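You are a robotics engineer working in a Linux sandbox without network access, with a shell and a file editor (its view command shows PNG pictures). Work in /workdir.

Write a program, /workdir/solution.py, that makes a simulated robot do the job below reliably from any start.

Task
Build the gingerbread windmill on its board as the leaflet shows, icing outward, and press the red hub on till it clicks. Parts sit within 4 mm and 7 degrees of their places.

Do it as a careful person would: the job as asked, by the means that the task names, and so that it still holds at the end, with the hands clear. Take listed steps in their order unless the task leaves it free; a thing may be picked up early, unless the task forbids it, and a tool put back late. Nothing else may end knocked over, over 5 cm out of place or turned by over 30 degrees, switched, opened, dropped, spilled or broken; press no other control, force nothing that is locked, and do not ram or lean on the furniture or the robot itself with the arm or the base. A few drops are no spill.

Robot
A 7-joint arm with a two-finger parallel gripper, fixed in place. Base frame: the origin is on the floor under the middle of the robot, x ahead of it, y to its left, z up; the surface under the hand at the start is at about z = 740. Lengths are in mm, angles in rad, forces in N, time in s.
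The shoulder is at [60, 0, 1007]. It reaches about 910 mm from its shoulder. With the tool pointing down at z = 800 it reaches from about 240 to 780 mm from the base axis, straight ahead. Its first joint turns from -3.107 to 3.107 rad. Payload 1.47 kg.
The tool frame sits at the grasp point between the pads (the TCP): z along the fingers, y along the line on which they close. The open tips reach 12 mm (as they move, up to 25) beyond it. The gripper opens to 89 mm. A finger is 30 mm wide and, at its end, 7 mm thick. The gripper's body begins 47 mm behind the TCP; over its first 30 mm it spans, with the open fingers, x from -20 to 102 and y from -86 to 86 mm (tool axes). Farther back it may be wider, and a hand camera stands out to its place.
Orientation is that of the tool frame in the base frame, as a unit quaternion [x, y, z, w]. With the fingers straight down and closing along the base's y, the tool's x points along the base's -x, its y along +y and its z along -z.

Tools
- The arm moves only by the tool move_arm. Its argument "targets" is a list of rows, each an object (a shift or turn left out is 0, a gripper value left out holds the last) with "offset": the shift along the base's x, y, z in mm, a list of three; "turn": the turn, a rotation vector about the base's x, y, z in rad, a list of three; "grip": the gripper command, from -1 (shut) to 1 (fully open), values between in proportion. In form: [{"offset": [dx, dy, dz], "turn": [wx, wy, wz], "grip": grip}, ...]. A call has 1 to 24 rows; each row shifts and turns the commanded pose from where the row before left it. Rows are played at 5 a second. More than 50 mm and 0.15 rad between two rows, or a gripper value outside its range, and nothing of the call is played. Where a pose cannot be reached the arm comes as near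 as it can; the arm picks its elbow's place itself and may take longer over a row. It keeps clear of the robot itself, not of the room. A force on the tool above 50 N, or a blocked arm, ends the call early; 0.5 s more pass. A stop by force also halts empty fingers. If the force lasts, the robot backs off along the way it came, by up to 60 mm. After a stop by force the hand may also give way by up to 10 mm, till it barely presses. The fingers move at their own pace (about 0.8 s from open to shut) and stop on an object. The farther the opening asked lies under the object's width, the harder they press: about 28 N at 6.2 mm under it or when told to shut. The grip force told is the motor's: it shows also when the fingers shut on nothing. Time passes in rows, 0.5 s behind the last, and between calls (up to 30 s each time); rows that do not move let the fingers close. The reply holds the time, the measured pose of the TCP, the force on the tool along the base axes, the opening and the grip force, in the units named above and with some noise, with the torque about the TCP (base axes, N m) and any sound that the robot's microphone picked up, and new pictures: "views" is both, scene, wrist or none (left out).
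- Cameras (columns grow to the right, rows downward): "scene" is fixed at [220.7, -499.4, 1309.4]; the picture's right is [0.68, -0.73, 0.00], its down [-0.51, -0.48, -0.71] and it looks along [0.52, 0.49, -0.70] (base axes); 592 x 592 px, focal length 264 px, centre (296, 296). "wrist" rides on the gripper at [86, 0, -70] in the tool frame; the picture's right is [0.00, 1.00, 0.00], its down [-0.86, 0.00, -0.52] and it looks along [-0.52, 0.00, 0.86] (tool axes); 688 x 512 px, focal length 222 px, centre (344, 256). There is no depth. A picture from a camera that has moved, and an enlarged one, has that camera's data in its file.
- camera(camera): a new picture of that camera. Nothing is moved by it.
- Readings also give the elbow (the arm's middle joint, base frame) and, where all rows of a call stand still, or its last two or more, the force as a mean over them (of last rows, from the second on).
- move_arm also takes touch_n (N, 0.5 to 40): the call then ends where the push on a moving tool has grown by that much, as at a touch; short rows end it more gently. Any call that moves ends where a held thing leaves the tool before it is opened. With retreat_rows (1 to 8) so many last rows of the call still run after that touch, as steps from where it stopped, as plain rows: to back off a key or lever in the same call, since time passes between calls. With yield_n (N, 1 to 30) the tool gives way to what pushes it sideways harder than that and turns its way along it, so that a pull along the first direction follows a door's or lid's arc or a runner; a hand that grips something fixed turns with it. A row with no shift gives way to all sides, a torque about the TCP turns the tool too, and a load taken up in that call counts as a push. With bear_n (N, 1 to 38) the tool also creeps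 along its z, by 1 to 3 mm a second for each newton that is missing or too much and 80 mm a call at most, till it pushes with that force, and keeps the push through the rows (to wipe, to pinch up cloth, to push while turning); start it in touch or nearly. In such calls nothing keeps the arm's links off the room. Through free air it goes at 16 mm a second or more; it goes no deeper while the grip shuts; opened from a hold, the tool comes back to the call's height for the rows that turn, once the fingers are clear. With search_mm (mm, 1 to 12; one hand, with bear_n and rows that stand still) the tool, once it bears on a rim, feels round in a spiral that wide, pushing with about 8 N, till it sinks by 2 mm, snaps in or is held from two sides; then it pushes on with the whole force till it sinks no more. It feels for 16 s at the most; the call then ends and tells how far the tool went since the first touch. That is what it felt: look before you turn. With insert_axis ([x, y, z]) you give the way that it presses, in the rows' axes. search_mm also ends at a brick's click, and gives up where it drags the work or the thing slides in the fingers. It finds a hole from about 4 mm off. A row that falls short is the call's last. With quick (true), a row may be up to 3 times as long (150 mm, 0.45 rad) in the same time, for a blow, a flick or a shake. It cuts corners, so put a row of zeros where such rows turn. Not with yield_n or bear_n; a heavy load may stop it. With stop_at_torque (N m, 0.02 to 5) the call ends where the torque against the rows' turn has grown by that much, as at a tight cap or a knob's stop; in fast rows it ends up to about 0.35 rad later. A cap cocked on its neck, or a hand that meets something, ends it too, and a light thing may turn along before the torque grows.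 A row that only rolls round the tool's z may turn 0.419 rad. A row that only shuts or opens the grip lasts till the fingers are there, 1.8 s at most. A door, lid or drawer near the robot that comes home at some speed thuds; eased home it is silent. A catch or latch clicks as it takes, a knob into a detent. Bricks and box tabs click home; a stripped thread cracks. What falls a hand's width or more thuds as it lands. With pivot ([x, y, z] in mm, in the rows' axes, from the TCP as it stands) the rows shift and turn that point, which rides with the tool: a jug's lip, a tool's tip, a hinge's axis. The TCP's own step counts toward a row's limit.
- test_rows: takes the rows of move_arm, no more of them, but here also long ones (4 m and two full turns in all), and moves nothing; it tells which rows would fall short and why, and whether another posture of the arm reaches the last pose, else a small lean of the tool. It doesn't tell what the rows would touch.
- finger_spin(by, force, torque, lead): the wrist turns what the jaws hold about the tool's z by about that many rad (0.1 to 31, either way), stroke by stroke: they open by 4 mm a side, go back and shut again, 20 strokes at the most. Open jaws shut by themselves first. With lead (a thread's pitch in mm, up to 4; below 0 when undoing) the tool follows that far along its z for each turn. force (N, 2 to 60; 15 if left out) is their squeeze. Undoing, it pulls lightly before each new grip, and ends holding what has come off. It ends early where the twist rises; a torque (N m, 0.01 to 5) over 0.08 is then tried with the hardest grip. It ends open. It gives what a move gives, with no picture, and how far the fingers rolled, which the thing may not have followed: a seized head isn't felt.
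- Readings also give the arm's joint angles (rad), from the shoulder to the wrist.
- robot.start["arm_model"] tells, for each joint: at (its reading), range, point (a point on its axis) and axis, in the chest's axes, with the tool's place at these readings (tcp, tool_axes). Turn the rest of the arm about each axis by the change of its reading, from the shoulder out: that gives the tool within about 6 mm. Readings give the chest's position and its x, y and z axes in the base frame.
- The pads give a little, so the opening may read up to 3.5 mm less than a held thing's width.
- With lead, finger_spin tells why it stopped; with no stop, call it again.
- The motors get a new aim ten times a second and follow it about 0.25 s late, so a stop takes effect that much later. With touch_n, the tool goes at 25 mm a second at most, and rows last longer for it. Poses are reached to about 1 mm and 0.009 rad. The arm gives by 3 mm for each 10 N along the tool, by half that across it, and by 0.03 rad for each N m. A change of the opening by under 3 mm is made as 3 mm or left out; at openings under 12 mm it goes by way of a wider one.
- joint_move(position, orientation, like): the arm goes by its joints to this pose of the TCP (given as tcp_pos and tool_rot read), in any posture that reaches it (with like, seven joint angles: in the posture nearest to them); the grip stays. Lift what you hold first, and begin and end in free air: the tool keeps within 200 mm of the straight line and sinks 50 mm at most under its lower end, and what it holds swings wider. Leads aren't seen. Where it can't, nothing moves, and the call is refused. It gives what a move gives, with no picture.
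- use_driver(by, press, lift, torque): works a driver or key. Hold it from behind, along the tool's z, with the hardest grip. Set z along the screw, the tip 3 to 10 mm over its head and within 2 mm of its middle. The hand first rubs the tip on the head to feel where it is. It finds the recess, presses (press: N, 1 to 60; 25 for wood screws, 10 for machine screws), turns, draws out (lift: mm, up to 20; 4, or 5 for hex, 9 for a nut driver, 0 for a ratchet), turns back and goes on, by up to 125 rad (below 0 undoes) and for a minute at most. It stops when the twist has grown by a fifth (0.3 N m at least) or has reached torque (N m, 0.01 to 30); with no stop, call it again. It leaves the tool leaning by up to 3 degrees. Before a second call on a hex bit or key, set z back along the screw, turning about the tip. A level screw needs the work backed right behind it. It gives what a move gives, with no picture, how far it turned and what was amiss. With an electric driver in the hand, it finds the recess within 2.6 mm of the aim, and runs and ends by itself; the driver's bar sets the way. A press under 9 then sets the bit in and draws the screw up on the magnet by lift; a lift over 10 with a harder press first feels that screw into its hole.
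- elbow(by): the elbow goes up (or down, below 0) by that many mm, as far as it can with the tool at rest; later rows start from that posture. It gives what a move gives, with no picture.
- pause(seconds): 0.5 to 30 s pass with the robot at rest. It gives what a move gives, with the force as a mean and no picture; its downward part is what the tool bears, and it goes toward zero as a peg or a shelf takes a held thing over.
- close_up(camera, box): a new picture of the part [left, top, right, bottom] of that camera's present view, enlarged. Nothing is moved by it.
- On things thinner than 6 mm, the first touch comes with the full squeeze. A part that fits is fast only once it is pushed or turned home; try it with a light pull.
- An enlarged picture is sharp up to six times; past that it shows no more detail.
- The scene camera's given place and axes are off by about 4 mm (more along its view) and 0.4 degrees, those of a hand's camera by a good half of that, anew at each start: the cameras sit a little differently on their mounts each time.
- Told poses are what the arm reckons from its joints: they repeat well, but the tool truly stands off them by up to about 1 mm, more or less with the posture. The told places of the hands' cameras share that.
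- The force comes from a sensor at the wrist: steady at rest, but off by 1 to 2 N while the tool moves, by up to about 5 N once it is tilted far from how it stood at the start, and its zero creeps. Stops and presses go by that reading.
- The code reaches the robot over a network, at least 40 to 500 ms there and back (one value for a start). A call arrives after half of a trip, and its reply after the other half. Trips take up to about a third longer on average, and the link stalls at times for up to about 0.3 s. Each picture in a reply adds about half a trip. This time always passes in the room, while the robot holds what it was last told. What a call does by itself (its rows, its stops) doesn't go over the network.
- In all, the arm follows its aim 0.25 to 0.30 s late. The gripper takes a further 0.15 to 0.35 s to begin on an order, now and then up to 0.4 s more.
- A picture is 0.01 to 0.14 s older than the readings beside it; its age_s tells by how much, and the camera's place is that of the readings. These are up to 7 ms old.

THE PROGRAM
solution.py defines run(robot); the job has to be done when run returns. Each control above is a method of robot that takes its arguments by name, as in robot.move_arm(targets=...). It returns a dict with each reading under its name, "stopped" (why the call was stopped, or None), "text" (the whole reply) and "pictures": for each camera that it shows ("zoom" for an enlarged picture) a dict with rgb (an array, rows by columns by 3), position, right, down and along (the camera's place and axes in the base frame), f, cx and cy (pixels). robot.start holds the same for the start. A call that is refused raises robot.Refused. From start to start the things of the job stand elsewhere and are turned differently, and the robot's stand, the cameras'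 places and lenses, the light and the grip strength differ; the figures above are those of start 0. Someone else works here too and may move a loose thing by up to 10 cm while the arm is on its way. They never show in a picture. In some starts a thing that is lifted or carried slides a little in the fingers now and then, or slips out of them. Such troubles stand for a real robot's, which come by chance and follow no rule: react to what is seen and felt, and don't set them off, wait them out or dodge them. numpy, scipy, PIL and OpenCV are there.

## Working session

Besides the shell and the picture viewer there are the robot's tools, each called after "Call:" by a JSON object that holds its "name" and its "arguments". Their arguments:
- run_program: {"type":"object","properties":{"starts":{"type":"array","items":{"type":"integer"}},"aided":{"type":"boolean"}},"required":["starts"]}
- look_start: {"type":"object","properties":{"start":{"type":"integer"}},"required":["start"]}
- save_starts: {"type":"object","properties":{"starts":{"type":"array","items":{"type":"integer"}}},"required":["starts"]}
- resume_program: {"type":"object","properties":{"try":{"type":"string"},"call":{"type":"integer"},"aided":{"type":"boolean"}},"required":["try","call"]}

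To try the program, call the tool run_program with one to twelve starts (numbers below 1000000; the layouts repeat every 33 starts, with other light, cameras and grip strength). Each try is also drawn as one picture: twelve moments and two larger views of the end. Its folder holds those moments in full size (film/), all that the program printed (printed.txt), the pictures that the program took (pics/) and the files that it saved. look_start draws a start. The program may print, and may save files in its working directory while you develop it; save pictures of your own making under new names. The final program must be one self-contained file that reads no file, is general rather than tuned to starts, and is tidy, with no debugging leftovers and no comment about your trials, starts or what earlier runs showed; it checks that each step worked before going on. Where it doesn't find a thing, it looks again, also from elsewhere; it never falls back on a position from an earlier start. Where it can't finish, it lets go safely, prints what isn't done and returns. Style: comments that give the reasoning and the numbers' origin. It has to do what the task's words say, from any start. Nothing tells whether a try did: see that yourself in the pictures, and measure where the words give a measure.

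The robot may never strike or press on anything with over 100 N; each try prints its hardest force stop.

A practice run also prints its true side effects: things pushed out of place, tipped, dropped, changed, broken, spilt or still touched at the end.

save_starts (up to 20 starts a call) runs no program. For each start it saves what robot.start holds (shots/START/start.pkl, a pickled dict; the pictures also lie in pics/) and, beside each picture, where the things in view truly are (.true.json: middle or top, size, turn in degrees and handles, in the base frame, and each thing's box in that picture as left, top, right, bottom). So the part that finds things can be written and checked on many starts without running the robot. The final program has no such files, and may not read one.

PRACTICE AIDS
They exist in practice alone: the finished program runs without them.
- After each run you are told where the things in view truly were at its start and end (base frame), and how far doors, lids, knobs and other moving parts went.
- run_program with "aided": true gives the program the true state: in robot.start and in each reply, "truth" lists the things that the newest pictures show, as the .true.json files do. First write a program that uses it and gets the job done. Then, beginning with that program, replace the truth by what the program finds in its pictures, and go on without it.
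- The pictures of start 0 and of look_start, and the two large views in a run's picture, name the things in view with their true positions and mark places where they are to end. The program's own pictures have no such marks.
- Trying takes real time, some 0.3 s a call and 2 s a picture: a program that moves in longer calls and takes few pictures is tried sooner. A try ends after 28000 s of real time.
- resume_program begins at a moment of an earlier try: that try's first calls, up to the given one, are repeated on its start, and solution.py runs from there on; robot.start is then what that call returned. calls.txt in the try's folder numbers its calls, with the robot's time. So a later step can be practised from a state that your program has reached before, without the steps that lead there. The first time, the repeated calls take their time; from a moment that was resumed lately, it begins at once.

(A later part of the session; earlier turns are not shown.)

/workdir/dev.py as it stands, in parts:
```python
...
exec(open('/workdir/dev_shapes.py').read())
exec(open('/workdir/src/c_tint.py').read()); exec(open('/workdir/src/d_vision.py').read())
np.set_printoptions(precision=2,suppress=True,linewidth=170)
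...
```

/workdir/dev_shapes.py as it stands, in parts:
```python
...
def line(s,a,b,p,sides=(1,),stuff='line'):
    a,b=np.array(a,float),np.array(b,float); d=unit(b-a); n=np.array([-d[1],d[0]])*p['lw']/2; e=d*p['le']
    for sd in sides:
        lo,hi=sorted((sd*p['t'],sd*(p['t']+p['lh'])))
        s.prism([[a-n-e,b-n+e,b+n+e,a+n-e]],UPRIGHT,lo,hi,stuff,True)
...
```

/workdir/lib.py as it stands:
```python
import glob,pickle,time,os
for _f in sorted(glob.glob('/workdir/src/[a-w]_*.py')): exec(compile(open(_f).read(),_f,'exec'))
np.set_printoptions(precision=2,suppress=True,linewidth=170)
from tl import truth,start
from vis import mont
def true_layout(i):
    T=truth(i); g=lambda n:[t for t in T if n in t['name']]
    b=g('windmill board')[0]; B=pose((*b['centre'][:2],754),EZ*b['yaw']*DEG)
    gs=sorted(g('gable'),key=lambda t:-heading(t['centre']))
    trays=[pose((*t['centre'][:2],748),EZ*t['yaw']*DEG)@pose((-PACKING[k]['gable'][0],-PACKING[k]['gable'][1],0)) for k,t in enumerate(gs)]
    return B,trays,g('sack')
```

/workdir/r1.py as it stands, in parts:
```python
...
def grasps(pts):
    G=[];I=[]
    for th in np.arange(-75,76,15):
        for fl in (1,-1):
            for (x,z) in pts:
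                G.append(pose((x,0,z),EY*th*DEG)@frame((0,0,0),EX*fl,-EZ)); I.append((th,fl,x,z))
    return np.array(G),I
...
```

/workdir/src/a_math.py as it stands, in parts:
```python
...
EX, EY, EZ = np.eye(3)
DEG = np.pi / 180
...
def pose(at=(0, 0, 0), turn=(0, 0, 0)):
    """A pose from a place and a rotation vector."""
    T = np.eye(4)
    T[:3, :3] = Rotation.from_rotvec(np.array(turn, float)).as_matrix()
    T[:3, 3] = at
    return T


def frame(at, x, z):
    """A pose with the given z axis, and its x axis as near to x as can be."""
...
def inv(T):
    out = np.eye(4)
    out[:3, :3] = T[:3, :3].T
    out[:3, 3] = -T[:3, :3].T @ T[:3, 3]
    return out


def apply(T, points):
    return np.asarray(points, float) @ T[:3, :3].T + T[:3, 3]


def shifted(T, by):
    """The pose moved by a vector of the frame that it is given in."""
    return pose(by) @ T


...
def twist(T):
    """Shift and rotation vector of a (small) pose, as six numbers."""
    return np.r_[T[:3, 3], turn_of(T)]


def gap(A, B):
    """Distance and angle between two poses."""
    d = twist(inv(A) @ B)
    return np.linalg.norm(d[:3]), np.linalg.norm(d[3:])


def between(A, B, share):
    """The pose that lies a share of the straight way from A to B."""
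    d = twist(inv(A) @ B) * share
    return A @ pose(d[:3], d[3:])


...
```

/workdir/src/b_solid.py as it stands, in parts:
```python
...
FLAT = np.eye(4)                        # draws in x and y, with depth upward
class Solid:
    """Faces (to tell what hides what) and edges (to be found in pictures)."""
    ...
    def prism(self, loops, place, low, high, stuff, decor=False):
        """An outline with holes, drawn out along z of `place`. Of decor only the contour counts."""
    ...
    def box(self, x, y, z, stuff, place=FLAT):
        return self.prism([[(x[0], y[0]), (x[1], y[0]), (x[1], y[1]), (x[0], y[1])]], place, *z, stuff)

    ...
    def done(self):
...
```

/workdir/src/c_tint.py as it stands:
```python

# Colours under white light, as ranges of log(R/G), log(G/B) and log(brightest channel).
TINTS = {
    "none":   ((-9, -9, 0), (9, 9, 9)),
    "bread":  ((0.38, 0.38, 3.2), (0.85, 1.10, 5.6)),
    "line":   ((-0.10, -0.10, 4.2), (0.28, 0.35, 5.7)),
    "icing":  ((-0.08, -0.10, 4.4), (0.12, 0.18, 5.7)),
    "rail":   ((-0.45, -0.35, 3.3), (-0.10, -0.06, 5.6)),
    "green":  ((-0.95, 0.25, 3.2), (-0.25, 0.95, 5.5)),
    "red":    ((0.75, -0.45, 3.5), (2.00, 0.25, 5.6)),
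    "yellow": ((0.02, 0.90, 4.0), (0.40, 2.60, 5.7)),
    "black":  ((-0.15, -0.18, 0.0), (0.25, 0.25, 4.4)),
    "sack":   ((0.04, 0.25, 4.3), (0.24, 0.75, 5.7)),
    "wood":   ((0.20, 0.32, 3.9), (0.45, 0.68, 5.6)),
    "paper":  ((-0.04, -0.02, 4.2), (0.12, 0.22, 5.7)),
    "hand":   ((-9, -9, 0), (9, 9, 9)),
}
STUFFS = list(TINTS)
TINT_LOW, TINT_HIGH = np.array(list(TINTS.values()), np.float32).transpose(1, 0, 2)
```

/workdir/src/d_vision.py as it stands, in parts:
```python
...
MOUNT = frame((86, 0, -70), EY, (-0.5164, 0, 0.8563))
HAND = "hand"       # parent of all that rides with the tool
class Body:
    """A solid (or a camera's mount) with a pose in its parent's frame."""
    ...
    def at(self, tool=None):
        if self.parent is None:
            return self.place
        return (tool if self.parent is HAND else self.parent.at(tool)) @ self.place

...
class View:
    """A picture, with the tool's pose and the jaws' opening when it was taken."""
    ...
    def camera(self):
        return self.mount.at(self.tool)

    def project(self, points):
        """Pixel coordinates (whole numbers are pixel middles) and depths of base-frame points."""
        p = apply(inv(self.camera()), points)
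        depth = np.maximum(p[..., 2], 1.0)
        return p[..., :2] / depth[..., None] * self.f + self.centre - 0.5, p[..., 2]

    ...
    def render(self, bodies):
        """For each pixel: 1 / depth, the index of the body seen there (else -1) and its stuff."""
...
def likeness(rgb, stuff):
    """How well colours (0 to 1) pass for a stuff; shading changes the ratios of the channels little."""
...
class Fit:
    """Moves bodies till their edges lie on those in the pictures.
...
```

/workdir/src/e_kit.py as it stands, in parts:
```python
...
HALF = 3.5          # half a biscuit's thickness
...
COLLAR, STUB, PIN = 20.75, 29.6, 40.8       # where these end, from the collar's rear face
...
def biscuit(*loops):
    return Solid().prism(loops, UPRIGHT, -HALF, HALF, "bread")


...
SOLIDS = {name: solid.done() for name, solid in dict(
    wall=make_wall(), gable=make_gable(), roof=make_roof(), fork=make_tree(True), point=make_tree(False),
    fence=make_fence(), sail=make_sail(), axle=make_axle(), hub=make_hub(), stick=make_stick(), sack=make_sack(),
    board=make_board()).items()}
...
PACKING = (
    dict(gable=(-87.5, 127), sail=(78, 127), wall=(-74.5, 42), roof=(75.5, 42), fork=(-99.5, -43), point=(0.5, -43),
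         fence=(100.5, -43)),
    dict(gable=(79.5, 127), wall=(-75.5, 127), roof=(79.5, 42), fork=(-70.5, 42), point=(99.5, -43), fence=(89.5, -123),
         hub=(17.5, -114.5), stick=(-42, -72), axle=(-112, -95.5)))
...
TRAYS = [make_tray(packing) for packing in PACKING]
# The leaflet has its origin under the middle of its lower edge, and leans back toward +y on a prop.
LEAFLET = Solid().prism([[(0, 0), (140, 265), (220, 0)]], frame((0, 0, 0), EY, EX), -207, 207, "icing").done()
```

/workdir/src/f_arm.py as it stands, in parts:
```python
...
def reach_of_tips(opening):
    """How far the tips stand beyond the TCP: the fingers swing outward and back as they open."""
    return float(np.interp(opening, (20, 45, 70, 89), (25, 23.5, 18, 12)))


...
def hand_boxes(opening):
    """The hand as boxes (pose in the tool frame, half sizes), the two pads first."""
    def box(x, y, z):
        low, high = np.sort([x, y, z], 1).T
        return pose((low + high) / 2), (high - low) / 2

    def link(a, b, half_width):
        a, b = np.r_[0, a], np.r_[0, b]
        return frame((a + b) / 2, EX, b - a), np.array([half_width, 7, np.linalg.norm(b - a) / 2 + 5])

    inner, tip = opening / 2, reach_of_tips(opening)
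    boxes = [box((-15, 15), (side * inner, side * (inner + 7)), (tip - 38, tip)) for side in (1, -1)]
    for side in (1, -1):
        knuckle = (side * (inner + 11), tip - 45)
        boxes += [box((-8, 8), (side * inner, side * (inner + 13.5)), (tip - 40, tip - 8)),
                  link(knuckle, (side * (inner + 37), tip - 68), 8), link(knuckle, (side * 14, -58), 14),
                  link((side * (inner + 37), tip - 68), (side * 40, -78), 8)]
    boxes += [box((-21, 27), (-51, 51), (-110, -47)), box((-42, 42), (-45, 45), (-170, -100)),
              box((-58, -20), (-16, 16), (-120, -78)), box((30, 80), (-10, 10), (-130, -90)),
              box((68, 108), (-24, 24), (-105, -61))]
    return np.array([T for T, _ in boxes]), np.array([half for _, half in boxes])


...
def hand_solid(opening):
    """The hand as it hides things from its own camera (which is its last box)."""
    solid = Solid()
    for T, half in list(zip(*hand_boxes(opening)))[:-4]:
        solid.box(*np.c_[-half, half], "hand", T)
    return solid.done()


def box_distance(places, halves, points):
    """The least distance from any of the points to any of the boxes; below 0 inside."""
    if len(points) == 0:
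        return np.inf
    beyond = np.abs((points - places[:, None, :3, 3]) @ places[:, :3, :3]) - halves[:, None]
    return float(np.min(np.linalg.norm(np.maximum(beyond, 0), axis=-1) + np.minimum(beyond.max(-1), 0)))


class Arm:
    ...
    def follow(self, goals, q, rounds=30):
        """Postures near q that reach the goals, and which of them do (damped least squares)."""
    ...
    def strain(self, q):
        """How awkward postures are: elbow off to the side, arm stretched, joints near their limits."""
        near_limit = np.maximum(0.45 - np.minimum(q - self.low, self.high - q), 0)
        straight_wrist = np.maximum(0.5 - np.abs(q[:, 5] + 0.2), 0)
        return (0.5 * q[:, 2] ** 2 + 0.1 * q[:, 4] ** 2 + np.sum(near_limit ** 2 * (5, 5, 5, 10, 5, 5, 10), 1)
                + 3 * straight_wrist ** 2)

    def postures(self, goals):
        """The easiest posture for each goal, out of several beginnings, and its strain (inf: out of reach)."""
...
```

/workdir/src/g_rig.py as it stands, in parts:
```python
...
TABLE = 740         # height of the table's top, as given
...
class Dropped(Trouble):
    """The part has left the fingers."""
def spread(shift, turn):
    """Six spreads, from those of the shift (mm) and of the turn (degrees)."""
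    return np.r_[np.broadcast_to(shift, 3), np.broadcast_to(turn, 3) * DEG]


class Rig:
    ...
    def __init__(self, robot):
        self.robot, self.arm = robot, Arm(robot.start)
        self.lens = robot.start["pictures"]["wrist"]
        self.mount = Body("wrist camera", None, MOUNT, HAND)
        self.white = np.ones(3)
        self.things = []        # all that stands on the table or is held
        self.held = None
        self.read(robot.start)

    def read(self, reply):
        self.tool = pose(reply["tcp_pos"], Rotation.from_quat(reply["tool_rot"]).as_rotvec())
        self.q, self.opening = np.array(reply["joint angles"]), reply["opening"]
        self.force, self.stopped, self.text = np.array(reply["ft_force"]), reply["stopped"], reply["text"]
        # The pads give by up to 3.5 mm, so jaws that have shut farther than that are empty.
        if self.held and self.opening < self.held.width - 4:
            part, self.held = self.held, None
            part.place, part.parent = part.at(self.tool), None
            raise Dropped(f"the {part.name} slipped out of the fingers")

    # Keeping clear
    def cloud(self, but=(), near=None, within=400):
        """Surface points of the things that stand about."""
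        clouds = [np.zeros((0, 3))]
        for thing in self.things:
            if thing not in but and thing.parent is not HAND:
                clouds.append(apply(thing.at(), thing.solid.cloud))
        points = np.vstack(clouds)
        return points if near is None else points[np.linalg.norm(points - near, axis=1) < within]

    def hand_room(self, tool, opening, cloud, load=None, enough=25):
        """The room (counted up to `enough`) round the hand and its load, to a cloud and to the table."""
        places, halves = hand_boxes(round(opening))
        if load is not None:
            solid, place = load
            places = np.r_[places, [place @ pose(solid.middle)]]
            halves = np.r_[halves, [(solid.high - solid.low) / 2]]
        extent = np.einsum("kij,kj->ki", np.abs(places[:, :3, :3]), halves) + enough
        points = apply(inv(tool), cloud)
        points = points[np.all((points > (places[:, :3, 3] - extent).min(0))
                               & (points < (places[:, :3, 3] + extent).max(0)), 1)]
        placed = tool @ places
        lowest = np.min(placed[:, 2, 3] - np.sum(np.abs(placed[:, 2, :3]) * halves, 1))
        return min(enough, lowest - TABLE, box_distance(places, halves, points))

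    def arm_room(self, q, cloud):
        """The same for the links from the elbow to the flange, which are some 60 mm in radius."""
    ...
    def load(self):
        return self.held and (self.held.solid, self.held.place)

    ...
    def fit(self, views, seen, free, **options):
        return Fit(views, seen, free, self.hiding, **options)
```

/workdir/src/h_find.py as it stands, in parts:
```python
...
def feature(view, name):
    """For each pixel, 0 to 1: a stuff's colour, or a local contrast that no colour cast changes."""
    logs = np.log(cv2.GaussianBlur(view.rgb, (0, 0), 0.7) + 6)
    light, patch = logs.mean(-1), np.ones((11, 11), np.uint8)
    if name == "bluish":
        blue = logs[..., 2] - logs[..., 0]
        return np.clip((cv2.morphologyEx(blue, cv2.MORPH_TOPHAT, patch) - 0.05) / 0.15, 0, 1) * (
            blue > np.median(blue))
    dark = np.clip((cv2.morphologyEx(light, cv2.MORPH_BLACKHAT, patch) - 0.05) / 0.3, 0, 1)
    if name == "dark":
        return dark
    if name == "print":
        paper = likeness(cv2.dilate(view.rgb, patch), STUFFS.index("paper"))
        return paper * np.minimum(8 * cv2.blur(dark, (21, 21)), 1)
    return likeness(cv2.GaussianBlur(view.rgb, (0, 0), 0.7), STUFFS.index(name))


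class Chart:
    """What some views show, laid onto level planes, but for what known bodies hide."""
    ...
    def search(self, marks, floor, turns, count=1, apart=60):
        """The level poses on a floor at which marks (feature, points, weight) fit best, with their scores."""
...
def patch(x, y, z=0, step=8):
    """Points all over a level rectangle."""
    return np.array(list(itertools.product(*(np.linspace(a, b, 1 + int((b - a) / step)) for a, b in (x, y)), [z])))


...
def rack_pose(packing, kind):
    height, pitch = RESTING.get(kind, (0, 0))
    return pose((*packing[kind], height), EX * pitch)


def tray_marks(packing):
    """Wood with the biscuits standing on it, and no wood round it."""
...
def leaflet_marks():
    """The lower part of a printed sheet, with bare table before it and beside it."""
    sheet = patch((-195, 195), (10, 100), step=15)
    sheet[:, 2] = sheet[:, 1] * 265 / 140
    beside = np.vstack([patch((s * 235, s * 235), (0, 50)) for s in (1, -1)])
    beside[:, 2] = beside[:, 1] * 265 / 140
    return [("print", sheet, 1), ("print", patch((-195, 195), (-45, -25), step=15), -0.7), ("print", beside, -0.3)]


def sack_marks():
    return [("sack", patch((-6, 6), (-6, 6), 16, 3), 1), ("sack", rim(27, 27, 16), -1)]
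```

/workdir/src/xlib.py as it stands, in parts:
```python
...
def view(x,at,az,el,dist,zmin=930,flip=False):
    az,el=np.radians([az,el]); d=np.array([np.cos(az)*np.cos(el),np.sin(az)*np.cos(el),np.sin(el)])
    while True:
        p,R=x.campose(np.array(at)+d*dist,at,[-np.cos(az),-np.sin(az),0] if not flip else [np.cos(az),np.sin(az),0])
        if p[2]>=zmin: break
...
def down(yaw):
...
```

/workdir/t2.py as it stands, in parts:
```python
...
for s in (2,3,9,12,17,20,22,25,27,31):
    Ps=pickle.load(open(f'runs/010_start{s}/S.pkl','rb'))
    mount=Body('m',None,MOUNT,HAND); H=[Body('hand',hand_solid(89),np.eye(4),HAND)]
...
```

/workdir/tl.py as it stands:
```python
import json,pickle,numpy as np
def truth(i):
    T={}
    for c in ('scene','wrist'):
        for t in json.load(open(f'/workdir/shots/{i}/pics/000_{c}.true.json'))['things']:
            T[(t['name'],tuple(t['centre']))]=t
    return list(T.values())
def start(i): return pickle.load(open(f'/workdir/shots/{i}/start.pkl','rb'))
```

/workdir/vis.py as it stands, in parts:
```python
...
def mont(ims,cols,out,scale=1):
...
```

View /workdir/v/a.png

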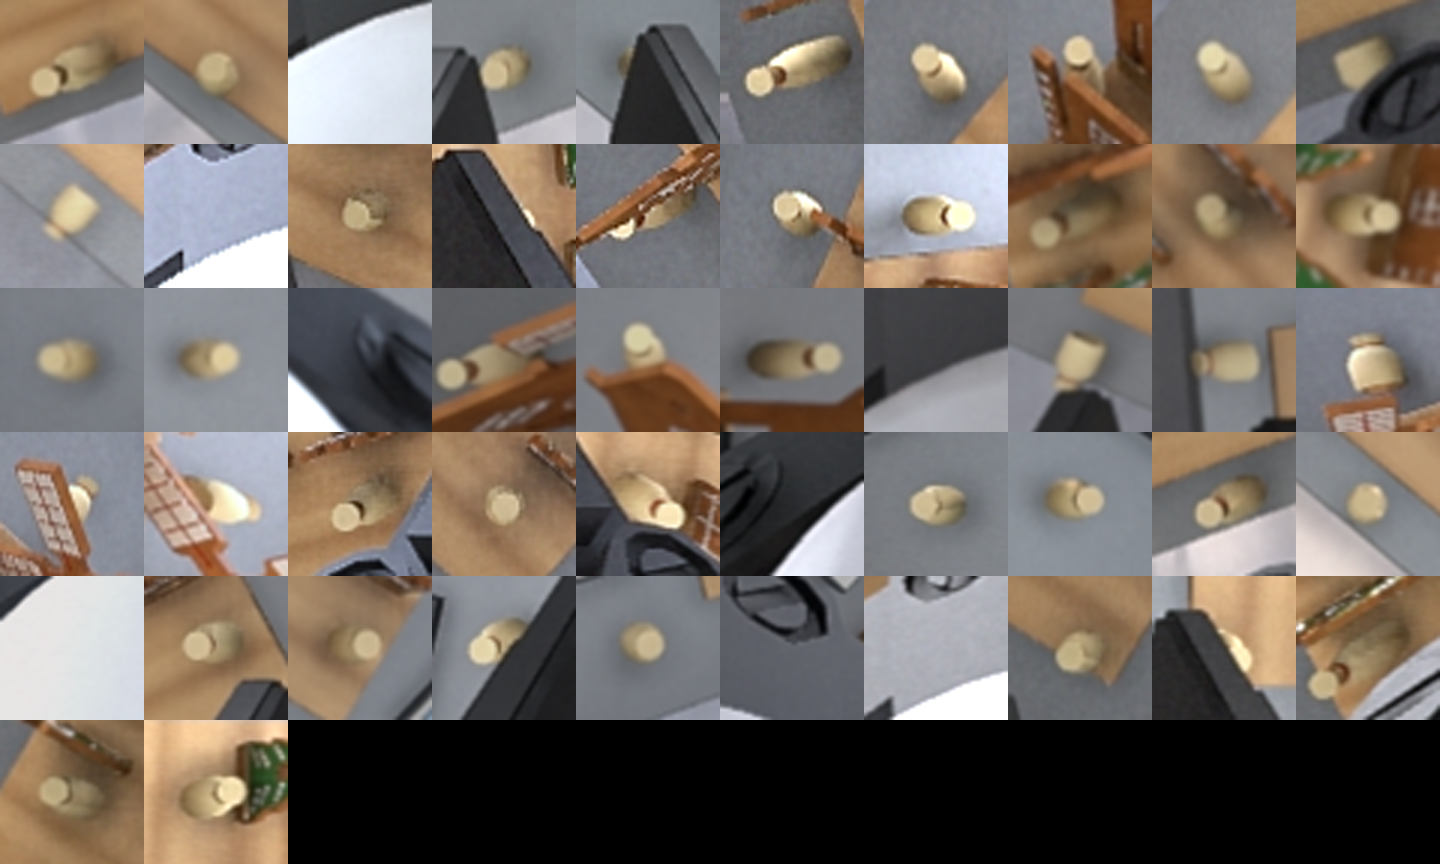

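```bash
cd /workdir; python3 - <<'E'
s=open('src/c_tint.py').read()
s=s.replace('((0.04, 0.25, 4.3), (0.24, 0.75, 5.7))','((0.05, 0.19, 4.3), (0.16, 0.36, 5.7))').replace('((0.20, 0.32, 3.9), (0.45, 0.68, 5.6))','((0.19, 0.25, 3.9), (0.34, 0.45, 5.6))')
open('src/c_tint.py','w').write(s)
s=open('src/h_find.py').read()
s=s.replace('''    return likeness(cv2.GaussianBlur(view.rgb, (0, 0), 0.7), STUFFS.index(name))
''','''    alike = likeness(cv2.GaussianBlur(view.rgb, (0, 0), 0.7), STUFFS.index(name))
    if name == "sack":      # marzipan is yellower (0.15 on this scale) than the trays' wood (0.07)
        return alike * np.clip((logs @ np.float32([-1, 2, -1]) - 0.08) / 0.05, 0, 1)
    return alike
''').replace('265 / 140','257 / 140')
open('src/h_find.py','w').write(s)
s=open('src/e_kit.py').read()
s=s.replace('''and leans back toward +y on a prop.
LEAFLET = Solid().prism([[(0, 0), (140, 265), (220, 0)]], frame((0, 0, 0), EY, EX), -207, 207, "icing").done()''','''and leans back toward +y.
LEAFLET = Solid().box((-207, 207), (0, 2), (0, 293), "paper", pose(turn=-28.5 * DEG * EX)).done()''')
open('src/e_kit.py','w').write(s)
E
cat > t1.py <<'E'
from lib import *
from dev2 import overlay
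ims=[]
for s in (2,3,9,12,17,20,22,25,27,31):
    Ps=pickle.load(open(f'runs/010_start{s}/S.pkl','rb')); t=time.time()
    mount=Body('m',None,MOUNT,HAND); H=[Body('hand',hand_solid(89),np.eye(4),HAND)]
    V=[View(p,mount,None,89) for p in Ps]
    B,tr,sk=true_layout(s); b=Body('b',SOLIDS['board'],B)
    px=np.vstack([v.rgb[(o==0)&(st==STUFFS.index('icing'))] for v in V for _,o,st in [v.render([b]+H)]]); w=np.median(px,0)
    V=[View(p,mount,None,89,w/185) for p in Ps]
    ch=Chart(V,lambda v:H,B[:3,3],750,8)
    R=[ch.search(tray_marks(PACKING[k]),748,72,2,250) for k in (0,1)]
    pair=max((p for p in itertools.product(*R) if gap(p[0][1],p[1][1])[0]>250),key=lambda p:p[0][0]+p[1][0])
    T=[Body('t',TRAYS[k],pair[k][1]) for k in (0,1)]; Pp=[[Body(n,SOLIDS[n],rack_pose(PACKING[k],n),T[k]) for n in PACKING[k]] for k in (0,1)]
    al=H+T+Pp[0]+Pp[1]+[b]
    for k in (0,1):
        f=Fit(V,[T[k]]+Pp[k],{T[k]:spread((6,6,1),(0,0,2.5))},lambda v:al); print(s,'tray %.2f'%pair[k][0],twist(inv(tr[k])@T[k].place)[[0,1,2,5]]*[1,1,1,57],np.array(list(f.support.values())))
    ch=Chart(V,lambda v:al,B[:3,3],750,8)
    r=ch.search(leaflet_marks(),748,72,3,150); out=[]
    for a,P_ in r:
        L=Body('l',LEAFLET,P_); f=Fit(V,[L],{L:spread((15,10,1),(0,0,3))},lambda v:al); out.append((f.support[L]*min(1,f.length[L]/400),a,L,f))
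    print('   leaf',['%.2f %.2f %s'%(a,c,(twist(inv(B)@L.place)[[0,1,5]]*[1,1,57]).round()) for a,c,L,f in out])
    _,_,L,f=max(out,key=lambda o:o[0]+o[1]); ims.append(overlay(f,1)[:300])
    ch4=Chart(V,lambda v:H+Pp[0]+Pp[1]+[L],B[:3,3],750,4)
    r=ch4.search(sack_marks(),744,1,4,30); print('   sack',['%.2f %d'%(a,min(np.hypot(*(T[:2,3]-q['centre'][:2])) for q in sk)) for a,T in r],round(time.time()-t,1))
mont(ims,3,'v/a.png',.8)
E
cat > dev2.py <<'E'
import numpy as np,cv2
def overlay(fit,vi,sc=1):
    v=fit.views[vi]; im=np.clip(v.rgb,0,255).astype(np.uint8).copy()
    if sc!=1: im=cv2.resize(im,None,fx=sc,fy=sc,interpolation=cv2.INTER_CUBIC)
    for p in fit.probes:
        if p.view is v and hasattr(p,'trust'):
            for px,t,c in zip(p.pixels,p.trust,p.contour):
                cv2.circle(im,tuple(np.round(((px+.5)*sc-.5)*8).astype(int)),8,((0,255,0) if c else (0,255,255)) if t>.15 else (255,0,255),-1,cv2.LINE_AA,3)
    return im
E
python3 t1.py
```

```text
2 tray 1.31 [ 0.45  1.88 -3.36  0.11] [0.7  0.64 0.23 0.6  0.65 0.3  0.33 0.54]
2 tray 1.26 [ 1.16  0.4  -1.76 -0.04] [0.59 0.71 0.64 0.62 0.32 0.31 0.53 0.67 0.42 0.65]
   leaf ['0.70 0.60 [191. -24. -87.]', '0.24 0.49 [ 197.  193. -156.]', '0.29 0.41 [-546.  -50. -134.]']
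   sack ['0.96 3', '0.85 3', '0.23 103', '0.20 87'] 8.7
3 tray 1.35 [ 1.27  1.16 -2.02 -0.13] [0.72 0.63 0.25 0.61 0.63 0.34 0.31 0.6 ]
3 tray 1.28 [ 2.48 -0.04 -0.96  0.34] [0.63 0.64 0.6  0.55 0.31 0.3  0.54 0.86 0.48 0.75]
   leaf ['0.84 0.71 [-193.  -96.   99.]', '0.28 0.55 [-281.   97.  166.]', '0.21 0.46 [-65.   8. 146.]']
   sack ['0.82 5', '0.68 5', '0.31 27', '0.18 25'] 8.4
9 tray 1.31 [-1.91  1.4  -4.03 -0.15] [0.73 0.58 0.21 0.5  0.48 0.25 0.24 0.45]
9 tray 1.28 [ 1.5  -0.8  -2.55  0.34] [0.6  0.61 0.63 0.56 0.27 0.23 0.46 0.65 0.44 0.66]
   leaf ['0.90 0.74 [ 220. -101. -103.]', '0.21 0.55 [ 273.   49. -145.]', '0.16 0.45 [ 110. -249.  -36.]']
   sack ['0.89 5', '0.86 2', '0.35 75', '0.30 175'] 8.2
12 tray 1.32 [ 1.29  2.24 -2.38 -0.46] [0.72 0.75 0.25 0.77 0.81 0.35 0.44 0.51]
12 tray 1.35 [ 1.74 -0.47 -2.16 -0.63] [0.7  0.62 0.61 0.6  0.38 0.3  0.51 0.79 0.66 0.82]
   leaf ['0.75 0.93 [-873.  225.  -70.]', '0.78 0.69 [198. 119. -71.]', '0.55 0.60 [-943.  369.  -78.]']
   sack ['0.87 2', '0.77 1', '0.27 771', '0.20 101'] 7.1
17 tray 1.37 [-2.55 -2.81 -1.77 -0.53] [0.56 0.44 0.14 0.54 0.53 0.23 0.2  0.4 ]
17 tray 1.25 [-1.52 -0.17 -1.97  0.49] [0.62 0.46 0.52 0.39 0.26 0.24 0.49 0.81 0.49 0.76]
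   leaf ['0.67 0.88 [ 90. 304.   2.]', '0.18 0.56 [219. 329.  35.]', '0.32 0.56 [-506. -646. -177.]']
   sack ['0.92 1', '0.86 5', '0.32 185', '0.24 45'] 7.3
20 tray 1.28 [-0.72 -0.29  2.69  0.28] [0.69 0.62 0.22 0.65 0.6  0.28 0.31 0.48]
20 tray 1.26 [1.24 0.47 2.23 0.7 ] [0.63 0.57 0.54 0.4  0.29 0.28 0.42 0.47 0.43 0.66]
   leaf ['0.82 0.77 [-179.  103.   82.]', '0.17 0.49 [-193.  -42.   34.]', '0.21 0.49 [-134.  264.  127.]']
   sack ['0.94 3', '0.77 1', '0.25 185', '0.25 723'] 7.4
22 tray 1.29 [ 0.05 -1.65  0.93  0.32] [0.62 0.66 0.22 0.69 0.64 0.32 0.31 0.57]
22 tray 1.27 [ 1.04 -2.46 -1.31  0.09] [0.69 0.64 0.61 0.47 0.32 0.33 0.56 0.59 0.61 0.75]
   leaf ['0.71 0.77 [-219.   30.   77.]', '0.23 0.52 [-138.  163.  121.]', '0.23 0.51 [-287. -136.   25.]']
   sack ['0.76 14', '0.76 4', '0.19 207', '0.17 204'] 7.0
25 tray 1.37 [-2.11 -0.37 -5.84  0.37] [0.7  0.63 0.23 0.63 0.66 0.33 0.32 0.56]
25 tray 1.28 [-0.39  1.62 -7.03  0.68] [0.55 0.74 0.62 0.58 0.26 0.3  0.5  0.58 0.39 0.58]
   leaf ['0.67 0.61 [  2. 129.  -5.]', '0.34 0.54 [ -38. -105. -179.]', '0.18 0.46 [-196.  166.  -44.]']
   sack ['0.91 2', '0.77 3', '0.24 106', '0.18 149'] 7.9
27 tray 1.31 [-3.8   2.96 -1.45  0.04] [0.62 0.59 0.23 0.57 0.61 0.26 0.25 0.44]
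27 tray 1.27 [ 2.71  4.5   2.41 -0.17] [0.53 0.65 0.64 0.63 0.27 0.31 0.54 0.64 0.25 0.45]
   leaf ['0.61 0.65 [ 67. 221.   5.]', '0.28 0.60 [ 265. -843.   42.]', '0.17 0.52 [-122.  182.  -59.]']
   sack ['0.88 2', '0.81 5', '0.25 238', '0.24 240'] 7.6
31 tray 1.33 [ 2.28 -4.43  1.97 -0.06] [0.62 0.59 0.2  0.67 0.65 0.29 0.29 0.53]
31 tray 1.35 [-3.61 -3.05  2.15 -0.12] [0.7  0.56 0.61 0.46 0.26 0.25 0.53 0.77 0.57 0.74]
   leaf ['0.78 0.86 [   3. -260.  171.]', '0.41 0.69 [644. 689. 163.]', '0.72 0.69 [480. 684. 172.]']
   sack ['0.95 3', '0.77 1', '0.30 67', '0.28 56'] 7.2
```

View /workdir/v/a.png

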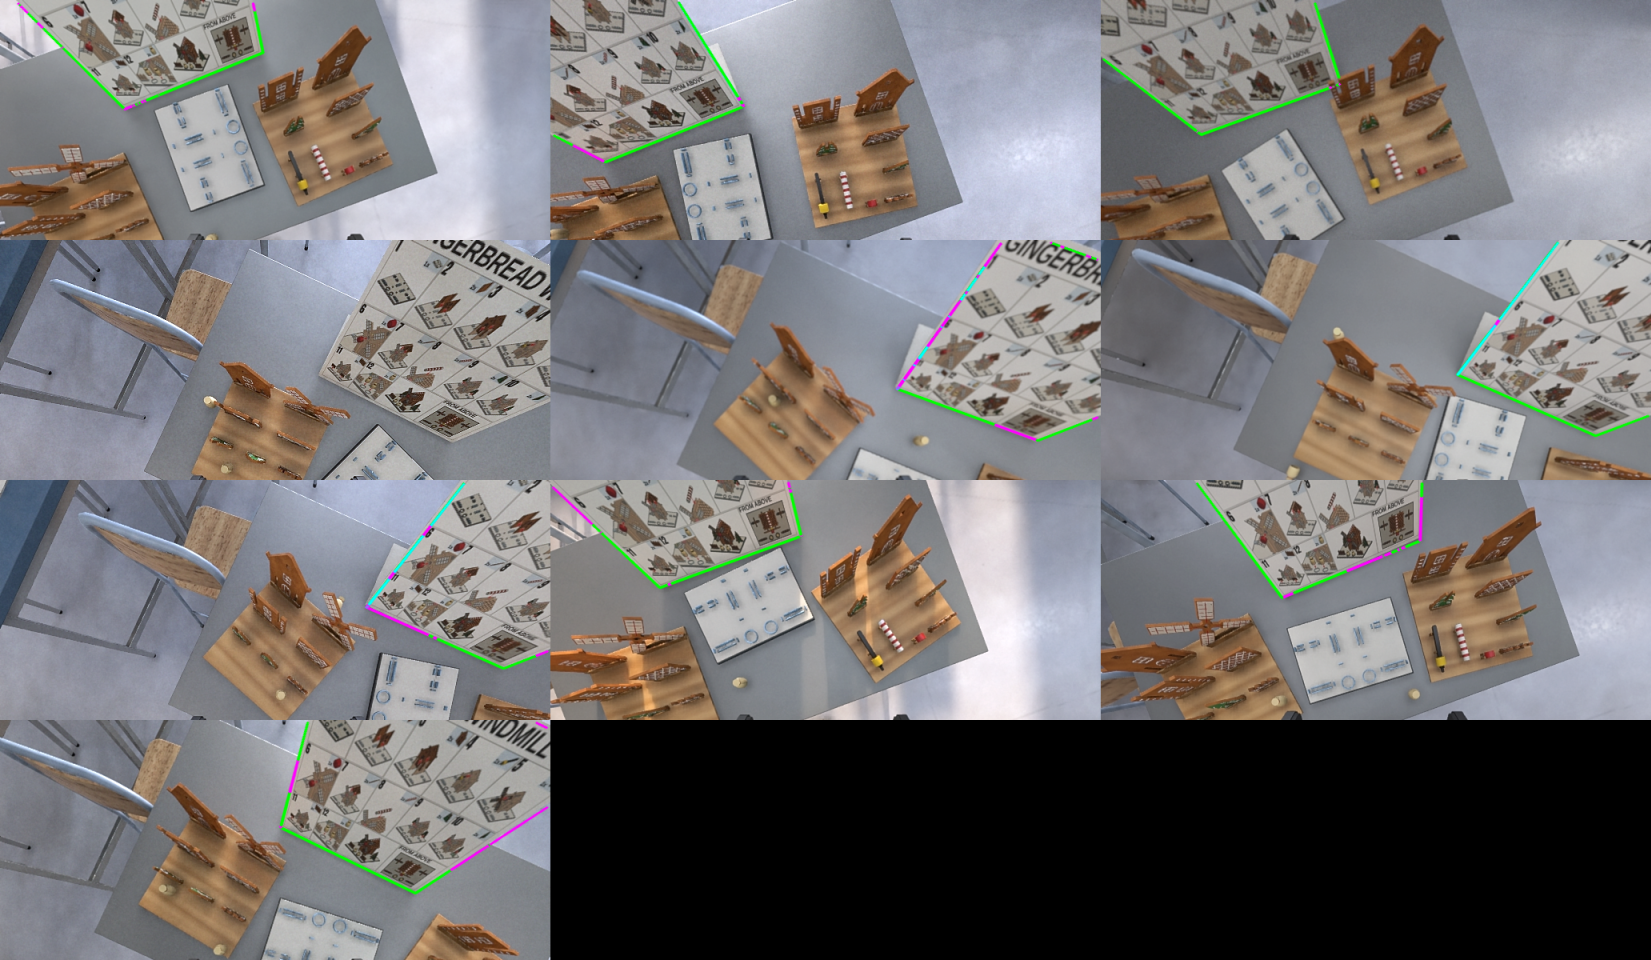

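```bash
cd /workdir; python3 - <<'E'
s=open('src/g_rig.py').read()
s=s.replace('''        self.held = None
        self.read(robot.start)
''','''        self.held = None
        self.hold = Body("hold", None, np.eye(4), HAND)     # sits between the pads and carries the held part
        self.read(robot.start)
''').replace('''if thing not in but and thing.parent is not HAND:''','''if thing not in but and thing is not self.held:''').replace('''(self.held.solid, self.held.place)''','''(self.held.solid, self.held.at(np.eye(4)))''')
s=s.replace('''            part, self.held = self.held, None
            part.place, part.parent = part.at(self.tool), None
            raise Dropped(f"the {part.name} slipped out of the fingers")
''','''            raise Dropped(f"the {self.let_go().name} slipped out of the fingers")

    def let_go(self):
        part, self.held = self.held, None
        part.place, part.parent = part.at(self.tool), None
        return part
''')
open('src/g_rig.py','w').write(s)
E
cat > src/i_grasp.py <<'E'

# ------------------------------------------------------- choosing the grasps

# pose: the tool in the part's frame; width: of the part between the pads; depth: how far the tips pass its top.
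Grasp = collections.namedtuple("Grasp", "cost pose width depth")
# A way to take a part or to set it down: the part's pose, and the shift that frees it from its rack or seat.
Berth = collections.namedtuple("Berth", "cost pose out tag", defaults=[None])
Stance = collections.namedtuple("Stance", "cost berth q")
Plan = collections.namedtuple("Plan", "cost grasp pick drop")

PLAY = 10           # the jaws stand this much wider than the part when they come and go
STANDOFF = 12       # free way left before a part or a seat, for the last look
ACROSS = pose(turn=EZ * np.pi / 2)


def pinches(solid, contact, width, plane, tilts, depths, step):
    """Grasps that close along y of `plane`, on `contact` points that lie in its x and z.

    The tool comes from above, tilted within that plane. A grasp is better the more of the contact
    the pads cover, the shorter the lever of the part's weight, and the more upright the tool.
    """
    found = []
    palm = [a[-5:] for a in hand_boxes(round(width))]
    for tilt, side in itertools.product(tilts, (1, -1)):
        base = plane @ pose(turn=EY * tilt * DEG) @ frame((0, 0, 0), side * EX, -EZ)
        across, _, along = apply(inv(base), contact).T
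        body = apply(inv(base), solid.cloud[::2])
        for x, depth in itertools.product(np.arange(-90, 91, step), depths):
            strip = np.abs(across - x) < 14
            if not strip.any():
                continue
            tip = along[strip].min() + depth
            tcp = np.array([x, 0, tip - reach_of_tips(width)])
            covered = strip & (along < tip - 1)
            if covered.any() and box_distance(*palm, body - tcp) > 5:
                lever = np.linalg.norm((contact[covered].mean(0) - contact.mean(0))[:2])
                # The camera sees the part's foot better when the tilt brings the camera down.
                cost = 0.5 * (tilt / 45) ** 2 + 0.3 * (lever / 50) ** 2 + 0.004 * max(-side * tilt, 0)
                top = body[np.abs(body[:, 0] - x) < 20, 2].min()
                found.append((covered.sum(), cost, base @ pose(tcp), tip - top))
    most = max(f[0] for f in found)
    return sorted((Grasp(cost + 1.5 * (1 - n / most) ** 2, T, width, depth) for n, cost, T, depth in found
                   if n > 0.18 * most), key=lambda g: g.cost)


def face_points(solid):
    """Points all over the middle plane of a biscuit."""
    loops = [np.float32(loop[:, [0, 2]]) for loop in next(f for f in solid.faces if f[1][1] < -0.99)[0]]
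    grid = patch(*np.c_[solid.low, solid.high][[0, 2]], step=2)[:, :2]
    return np.array([(x, 0, z) for x, z in grid if sum(cv2.pointPolygonTest(p, (x, z), False) > 0 for p in loops) == 1])


@functools.lru_cache(maxsize=None)
def grasps_of(kind):
    """Biscuits are taken by their faces, round parts across their axis."""
    if kind == "hub ends":
        disc = patch((-12, 12), (-12, 12), step=1.5)[:, [0, 2, 1]]
        disc = disc[np.linalg.norm(disc, axis=1) < 11] - 8 * EY
        return pinches(SOLIDS["hub"], disc, 16, pose(-8 * EY), [0], (9, 10), 30)
    solid = SOLIDS[kind]
    if kind == "sack":
        return pinches(solid, np.linspace(3 * EZ, 20 * EZ, 18), 28, FLAT, (0, 15, 30, 45, 55, 62), (9, 13, 17, 21), 6)
    if kind in ("axle", "hub", "stick"):
        ends, width, depths = dict(axle=((-COLLAR, 0), 24, (7, 10, 14)), hub=((-15, 0), 24, (9, 13, 17)),
                                   stick=((-50, 50), 16, (5, 7, 10, 14)))[kind]
        return pinches(solid, np.linspace(*ends, 30)[:, None] * EY, width, ACROSS, range(-40, 41, 10), depths,
                       10 if kind == "stick" else 2)
    return pinches(solid, face_points(solid), 2 * HALF, FLAT, range(-60, 61, 15), (17, 23, 30), 10)


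def backed(tool, grasp):
    """The tool drawn back along its fingers till they are clear of the part."""
    return tool @ pose(-EZ * (grasp.depth + STANDOFF))


def stances(rig, grasps, berths):
    """For each grasp, the berths at which the arm can come, go and free the part, the easiest first."""
    pairs = list(itertools.product(grasps, berths))
    tools = np.array([berth.pose @ grasp.pose for grasp, berth in pairs])
    q, cost = rig.arm.postures(tools)
    for others in ([backed(T, grasp) for T, (grasp, _) in zip(tools, pairs)],
                   [shifted(T, berth.out) for T, (_, berth) in zip(tools, pairs)]):
        alive = np.flatnonzero(np.isfinite(cost))
        if len(alive):
            there, reached = rig.arm.follow(np.array(others)[alive], q[alive])
            steady = reached & (np.abs(there - q[alive]).max(1) < 1)
            cost[alive] = np.where(steady, np.maximum(cost[alive], rig.arm.strain(there)), np.inf)
    found = [Stance(c + berth.cost, berth, posture) for c, (_, berth), posture in zip(cost, pairs, q)]
    return [sorted(found[k:k + len(berths)], key=lambda s: s.cost) for k in range(0, len(found), len(berths))]


def roomiest(rig, grasp, options, cloud, limit):
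    """The cheapest stance under a limit, once tight places are paid for. The pads may come closer than the rest."""
    best = Stance(limit, None, None)
    for stance in options:
        if stance.cost >= best.cost:
            break
        tool, opening = stance.berth.pose @ grasp.pose, grasp.width + PLAY
        near = cloud[np.linalg.norm(cloud - tool[:3, 3], axis=1) < 350]
        poses = [(tool, opening), (tool, grasp.width), (between(tool, backed(tool, grasp), 0.5), opening),
                 (backed(tool, grasp), opening)] + [(shifted(tool, stance.berth.out * s), grasp.width) for s in (0.5, 1)]
        room = np.inf
        for T, gape in poses:
            room = min(room, rig.hand_room(T, gape, near, enough=8))
            if room < 0.7:
                break
        cost = stance.cost + 0.8 * (1 - room / 8) ** 2
        if room >= 0.7 and cost < best.cost and rig.arm_room(stance.q[None], cloud[::3]) > 20:
            best = stance._replace(cost=cost)
    return best if best.berth else None


def plan(rig, part, grasps, picks, drops):
    """The cheapest grasp that serves at both ends, or None."""
    cloud, best = rig.cloud(but=[part]), Plan(1e3, None, None, None)
    size = max(8, 160 // max(len(picks), len(drops)))
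    for first in range(0, len(grasps), size):
        batch = [g for g in grasps[first:first + size] if g.cost < best.cost - 0.15]
        if not batch:
            break
        rows = zip(batch, stances(rig, batch, picks), stances(rig, batch, drops))
        for grasp, here, there in sorted(rows, key=lambda r: r[0].cost + r[1][0].cost + r[2][0].cost):
            drop = roomiest(rig, grasp, there, cloud, best.cost - grasp.cost - here[0].cost)
            pick = drop and roomiest(rig, grasp, here, cloud, best.cost - grasp.cost - drop.cost)
            if pick:
                best = Plan(grasp.cost + pick.cost + drop.cost, grasp, pick, drop)
    return best if best.grasp else None
E
python3 - <<'E'
s=open('/workdir/src/g_rig.py').read()
s=s.replace('''        return min(enough, lowest - TABLE, box_distance(places, halves, points))
''','''        # Only the fingers are known to a millimetre; all else has to keep 4 mm more.
        return min(enough, lowest - TABLE, box_distance(places[:4], halves[:4], points),
                   box_distance(places[4:], halves[4:], points) - 4)
''')
open('/workdir/src/g_rig.py','w').write(s)
s=open('/workdir/src/f_arm.py').read()
s=s.replace('''the two pads first."""''','''from the pads to the camera."""''').replace('''    for side in (1, -1):
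        knuckle = (side * (inner + 11), tip - 45)
        boxes += [box((-8, 8), (side * inner, side * (inner + 13.5)), (tip - 40, tip - 8)),
                  link(knuckle, (side * (inner + 37), tip - 68), 8), link(knuckle, (side * 14, -58), 14),
''','''    boxes += [box((-8, 8), (side * inner, side * (inner + 13.5)), (tip - 40, tip - 8)) for side in (1, -1)]
    for side in (1, -1):
        knuckle = (side * (inner + 11), tip - 45)
        boxes += [link(knuckle, (side * (inner + 37), tip - 68), 8), link(knuckle, (side * 14, -58), 14),
''')
open('/workdir/src/f_arm.py','w').write(s)
E
cat > t3.py <<'E'
from lib import *
from dev2 import overlay
D={a[0]:a for a in pickle.load(open('runs/007_start0/L.pkl','rb'))}
D.update({a[0]:a for a in pickle.load(open('runs/008_start0/L.pkl','rb'))})
mp,w,_=pickle.load(open('cal0.pkl','rb')); ims=[]
def draw(v,solid,T):
    im=np.uint8(np.clip(v.rgb,0,255)).copy()
    a,da=v.project(apply(T,solid.a)); b,db=v.project(apply(T,solid.b))
    for p,q,d,e in zip(a,b,da,db):
        if min(d,e)>5: cv2.line(im,tuple(p.astype(int)),tuple(q.astype(int)),(0,255,0),1)
    return im
for k in ('gy1','gy-0.84','gybig','gxbig'):
    _,Pc,p,R,q,op=D[k]; T=np.eye(4); T[:3,:3]=R; T[:3,3]=p
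    v=View(Pc,Body('m',None,frame(Pc['position'],Pc['right'],Pc['along'])),T,op); s=Solid()
    for B,h in zip(*hand_boxes(round(op))): s.box(*np.c_[-h,h],'hand',B)
    ims.append(draw(v,s.done(),T))
for k in ('gw1','gw-0.55','gable_hand'):
    _,Pc,p,R,q,op=D[k]; v=View(Pc,Body('m',None,mp,HAND),None,op); ims.append(draw(v,hand_solid(round(op)),v.tool))
mont(ims,4,'v/a.png',.7)
for k in ('wall','gable','roof','fork','point','fence','sail','axle','hub','hub ends','stick','sack'):
    t=time.time(); G=grasps_of(k); print(k,len(G),round(time.time()-t,2),[(round(g.cost,2),g.pose[:3,3].round().tolist(),round(g.depth)) for g in G[:3:2]])
E
python3 t3.py
```

```text
wall 658 0.25 [(np.float64(0.0), [0.0, 0.0, 93.0], 32), (np.float64(0.01), [-10.0, 0.0, 93.0], 32)]
gable 618 0.31 [(np.float64(0.06), [0.0, 0.0, 143.0], 32), (np.float64(0.11), [-7.0, 0.0, 143.0], 32)]
roof 608 0.17 [(np.float64(0.0), [0.0, 0.0, 67.0], 32), (np.float64(0.01), [-10.0, 0.0, 67.0], 32)]
fork 378 0.11 [(np.float64(0.2), [0.0, 0.0, 65.0], 32), (np.float64(0.3), [-7.0, 0.0, 66.0], 32)]
point 392 0.12 [(np.float64(0.28), [0.0, 0.0, 85.0], 32), (np.float64(0.3), [-10.0, 0.0, 77.0], 33)]
fence 394 0.08 [(np.float64(0.0), [0.0, 0.0, 36.0], 32), (np.float64(0.05), [-20.0, 0.0, 36.0], 32)]
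sail 560 0.43 [(np.float64(0.22), [-20.0, 0.0, 41.0], 35), (np.float64(0.26), [-28.0, 0.0, 49.0], 34)]
axle 1097 0.14 [(np.float64(0.0), [-0.0, -12.0, 18.0], 19), (np.float64(0.0), [-0.0, -12.0, 11.0], 26)]
hub 990 0.1 [(np.float64(0.0), [-0.0, -12.0, 16.0], 21), (np.float64(0.0), [-0.0, -12.0, 8.0], 29)]
hub ends 4 0.0 [(np.float64(0.0), [0.0, -8.0, 26.0], 10), (np.float64(0.0), [0.0, -8.0, 26.0], 10)]
stick 776 0.13 [(np.float64(0.02), [0.0, 0.0, 20.0], 10), (np.float64(0.02), [0.0, 0.0, 15.0], 15)]
sack 272 0.04 [(np.float64(0.0), [-12.0, 0.0, 24.0], 39), (np.float64(0.0), [0.0, 0.0, 24.0], 39)]
```

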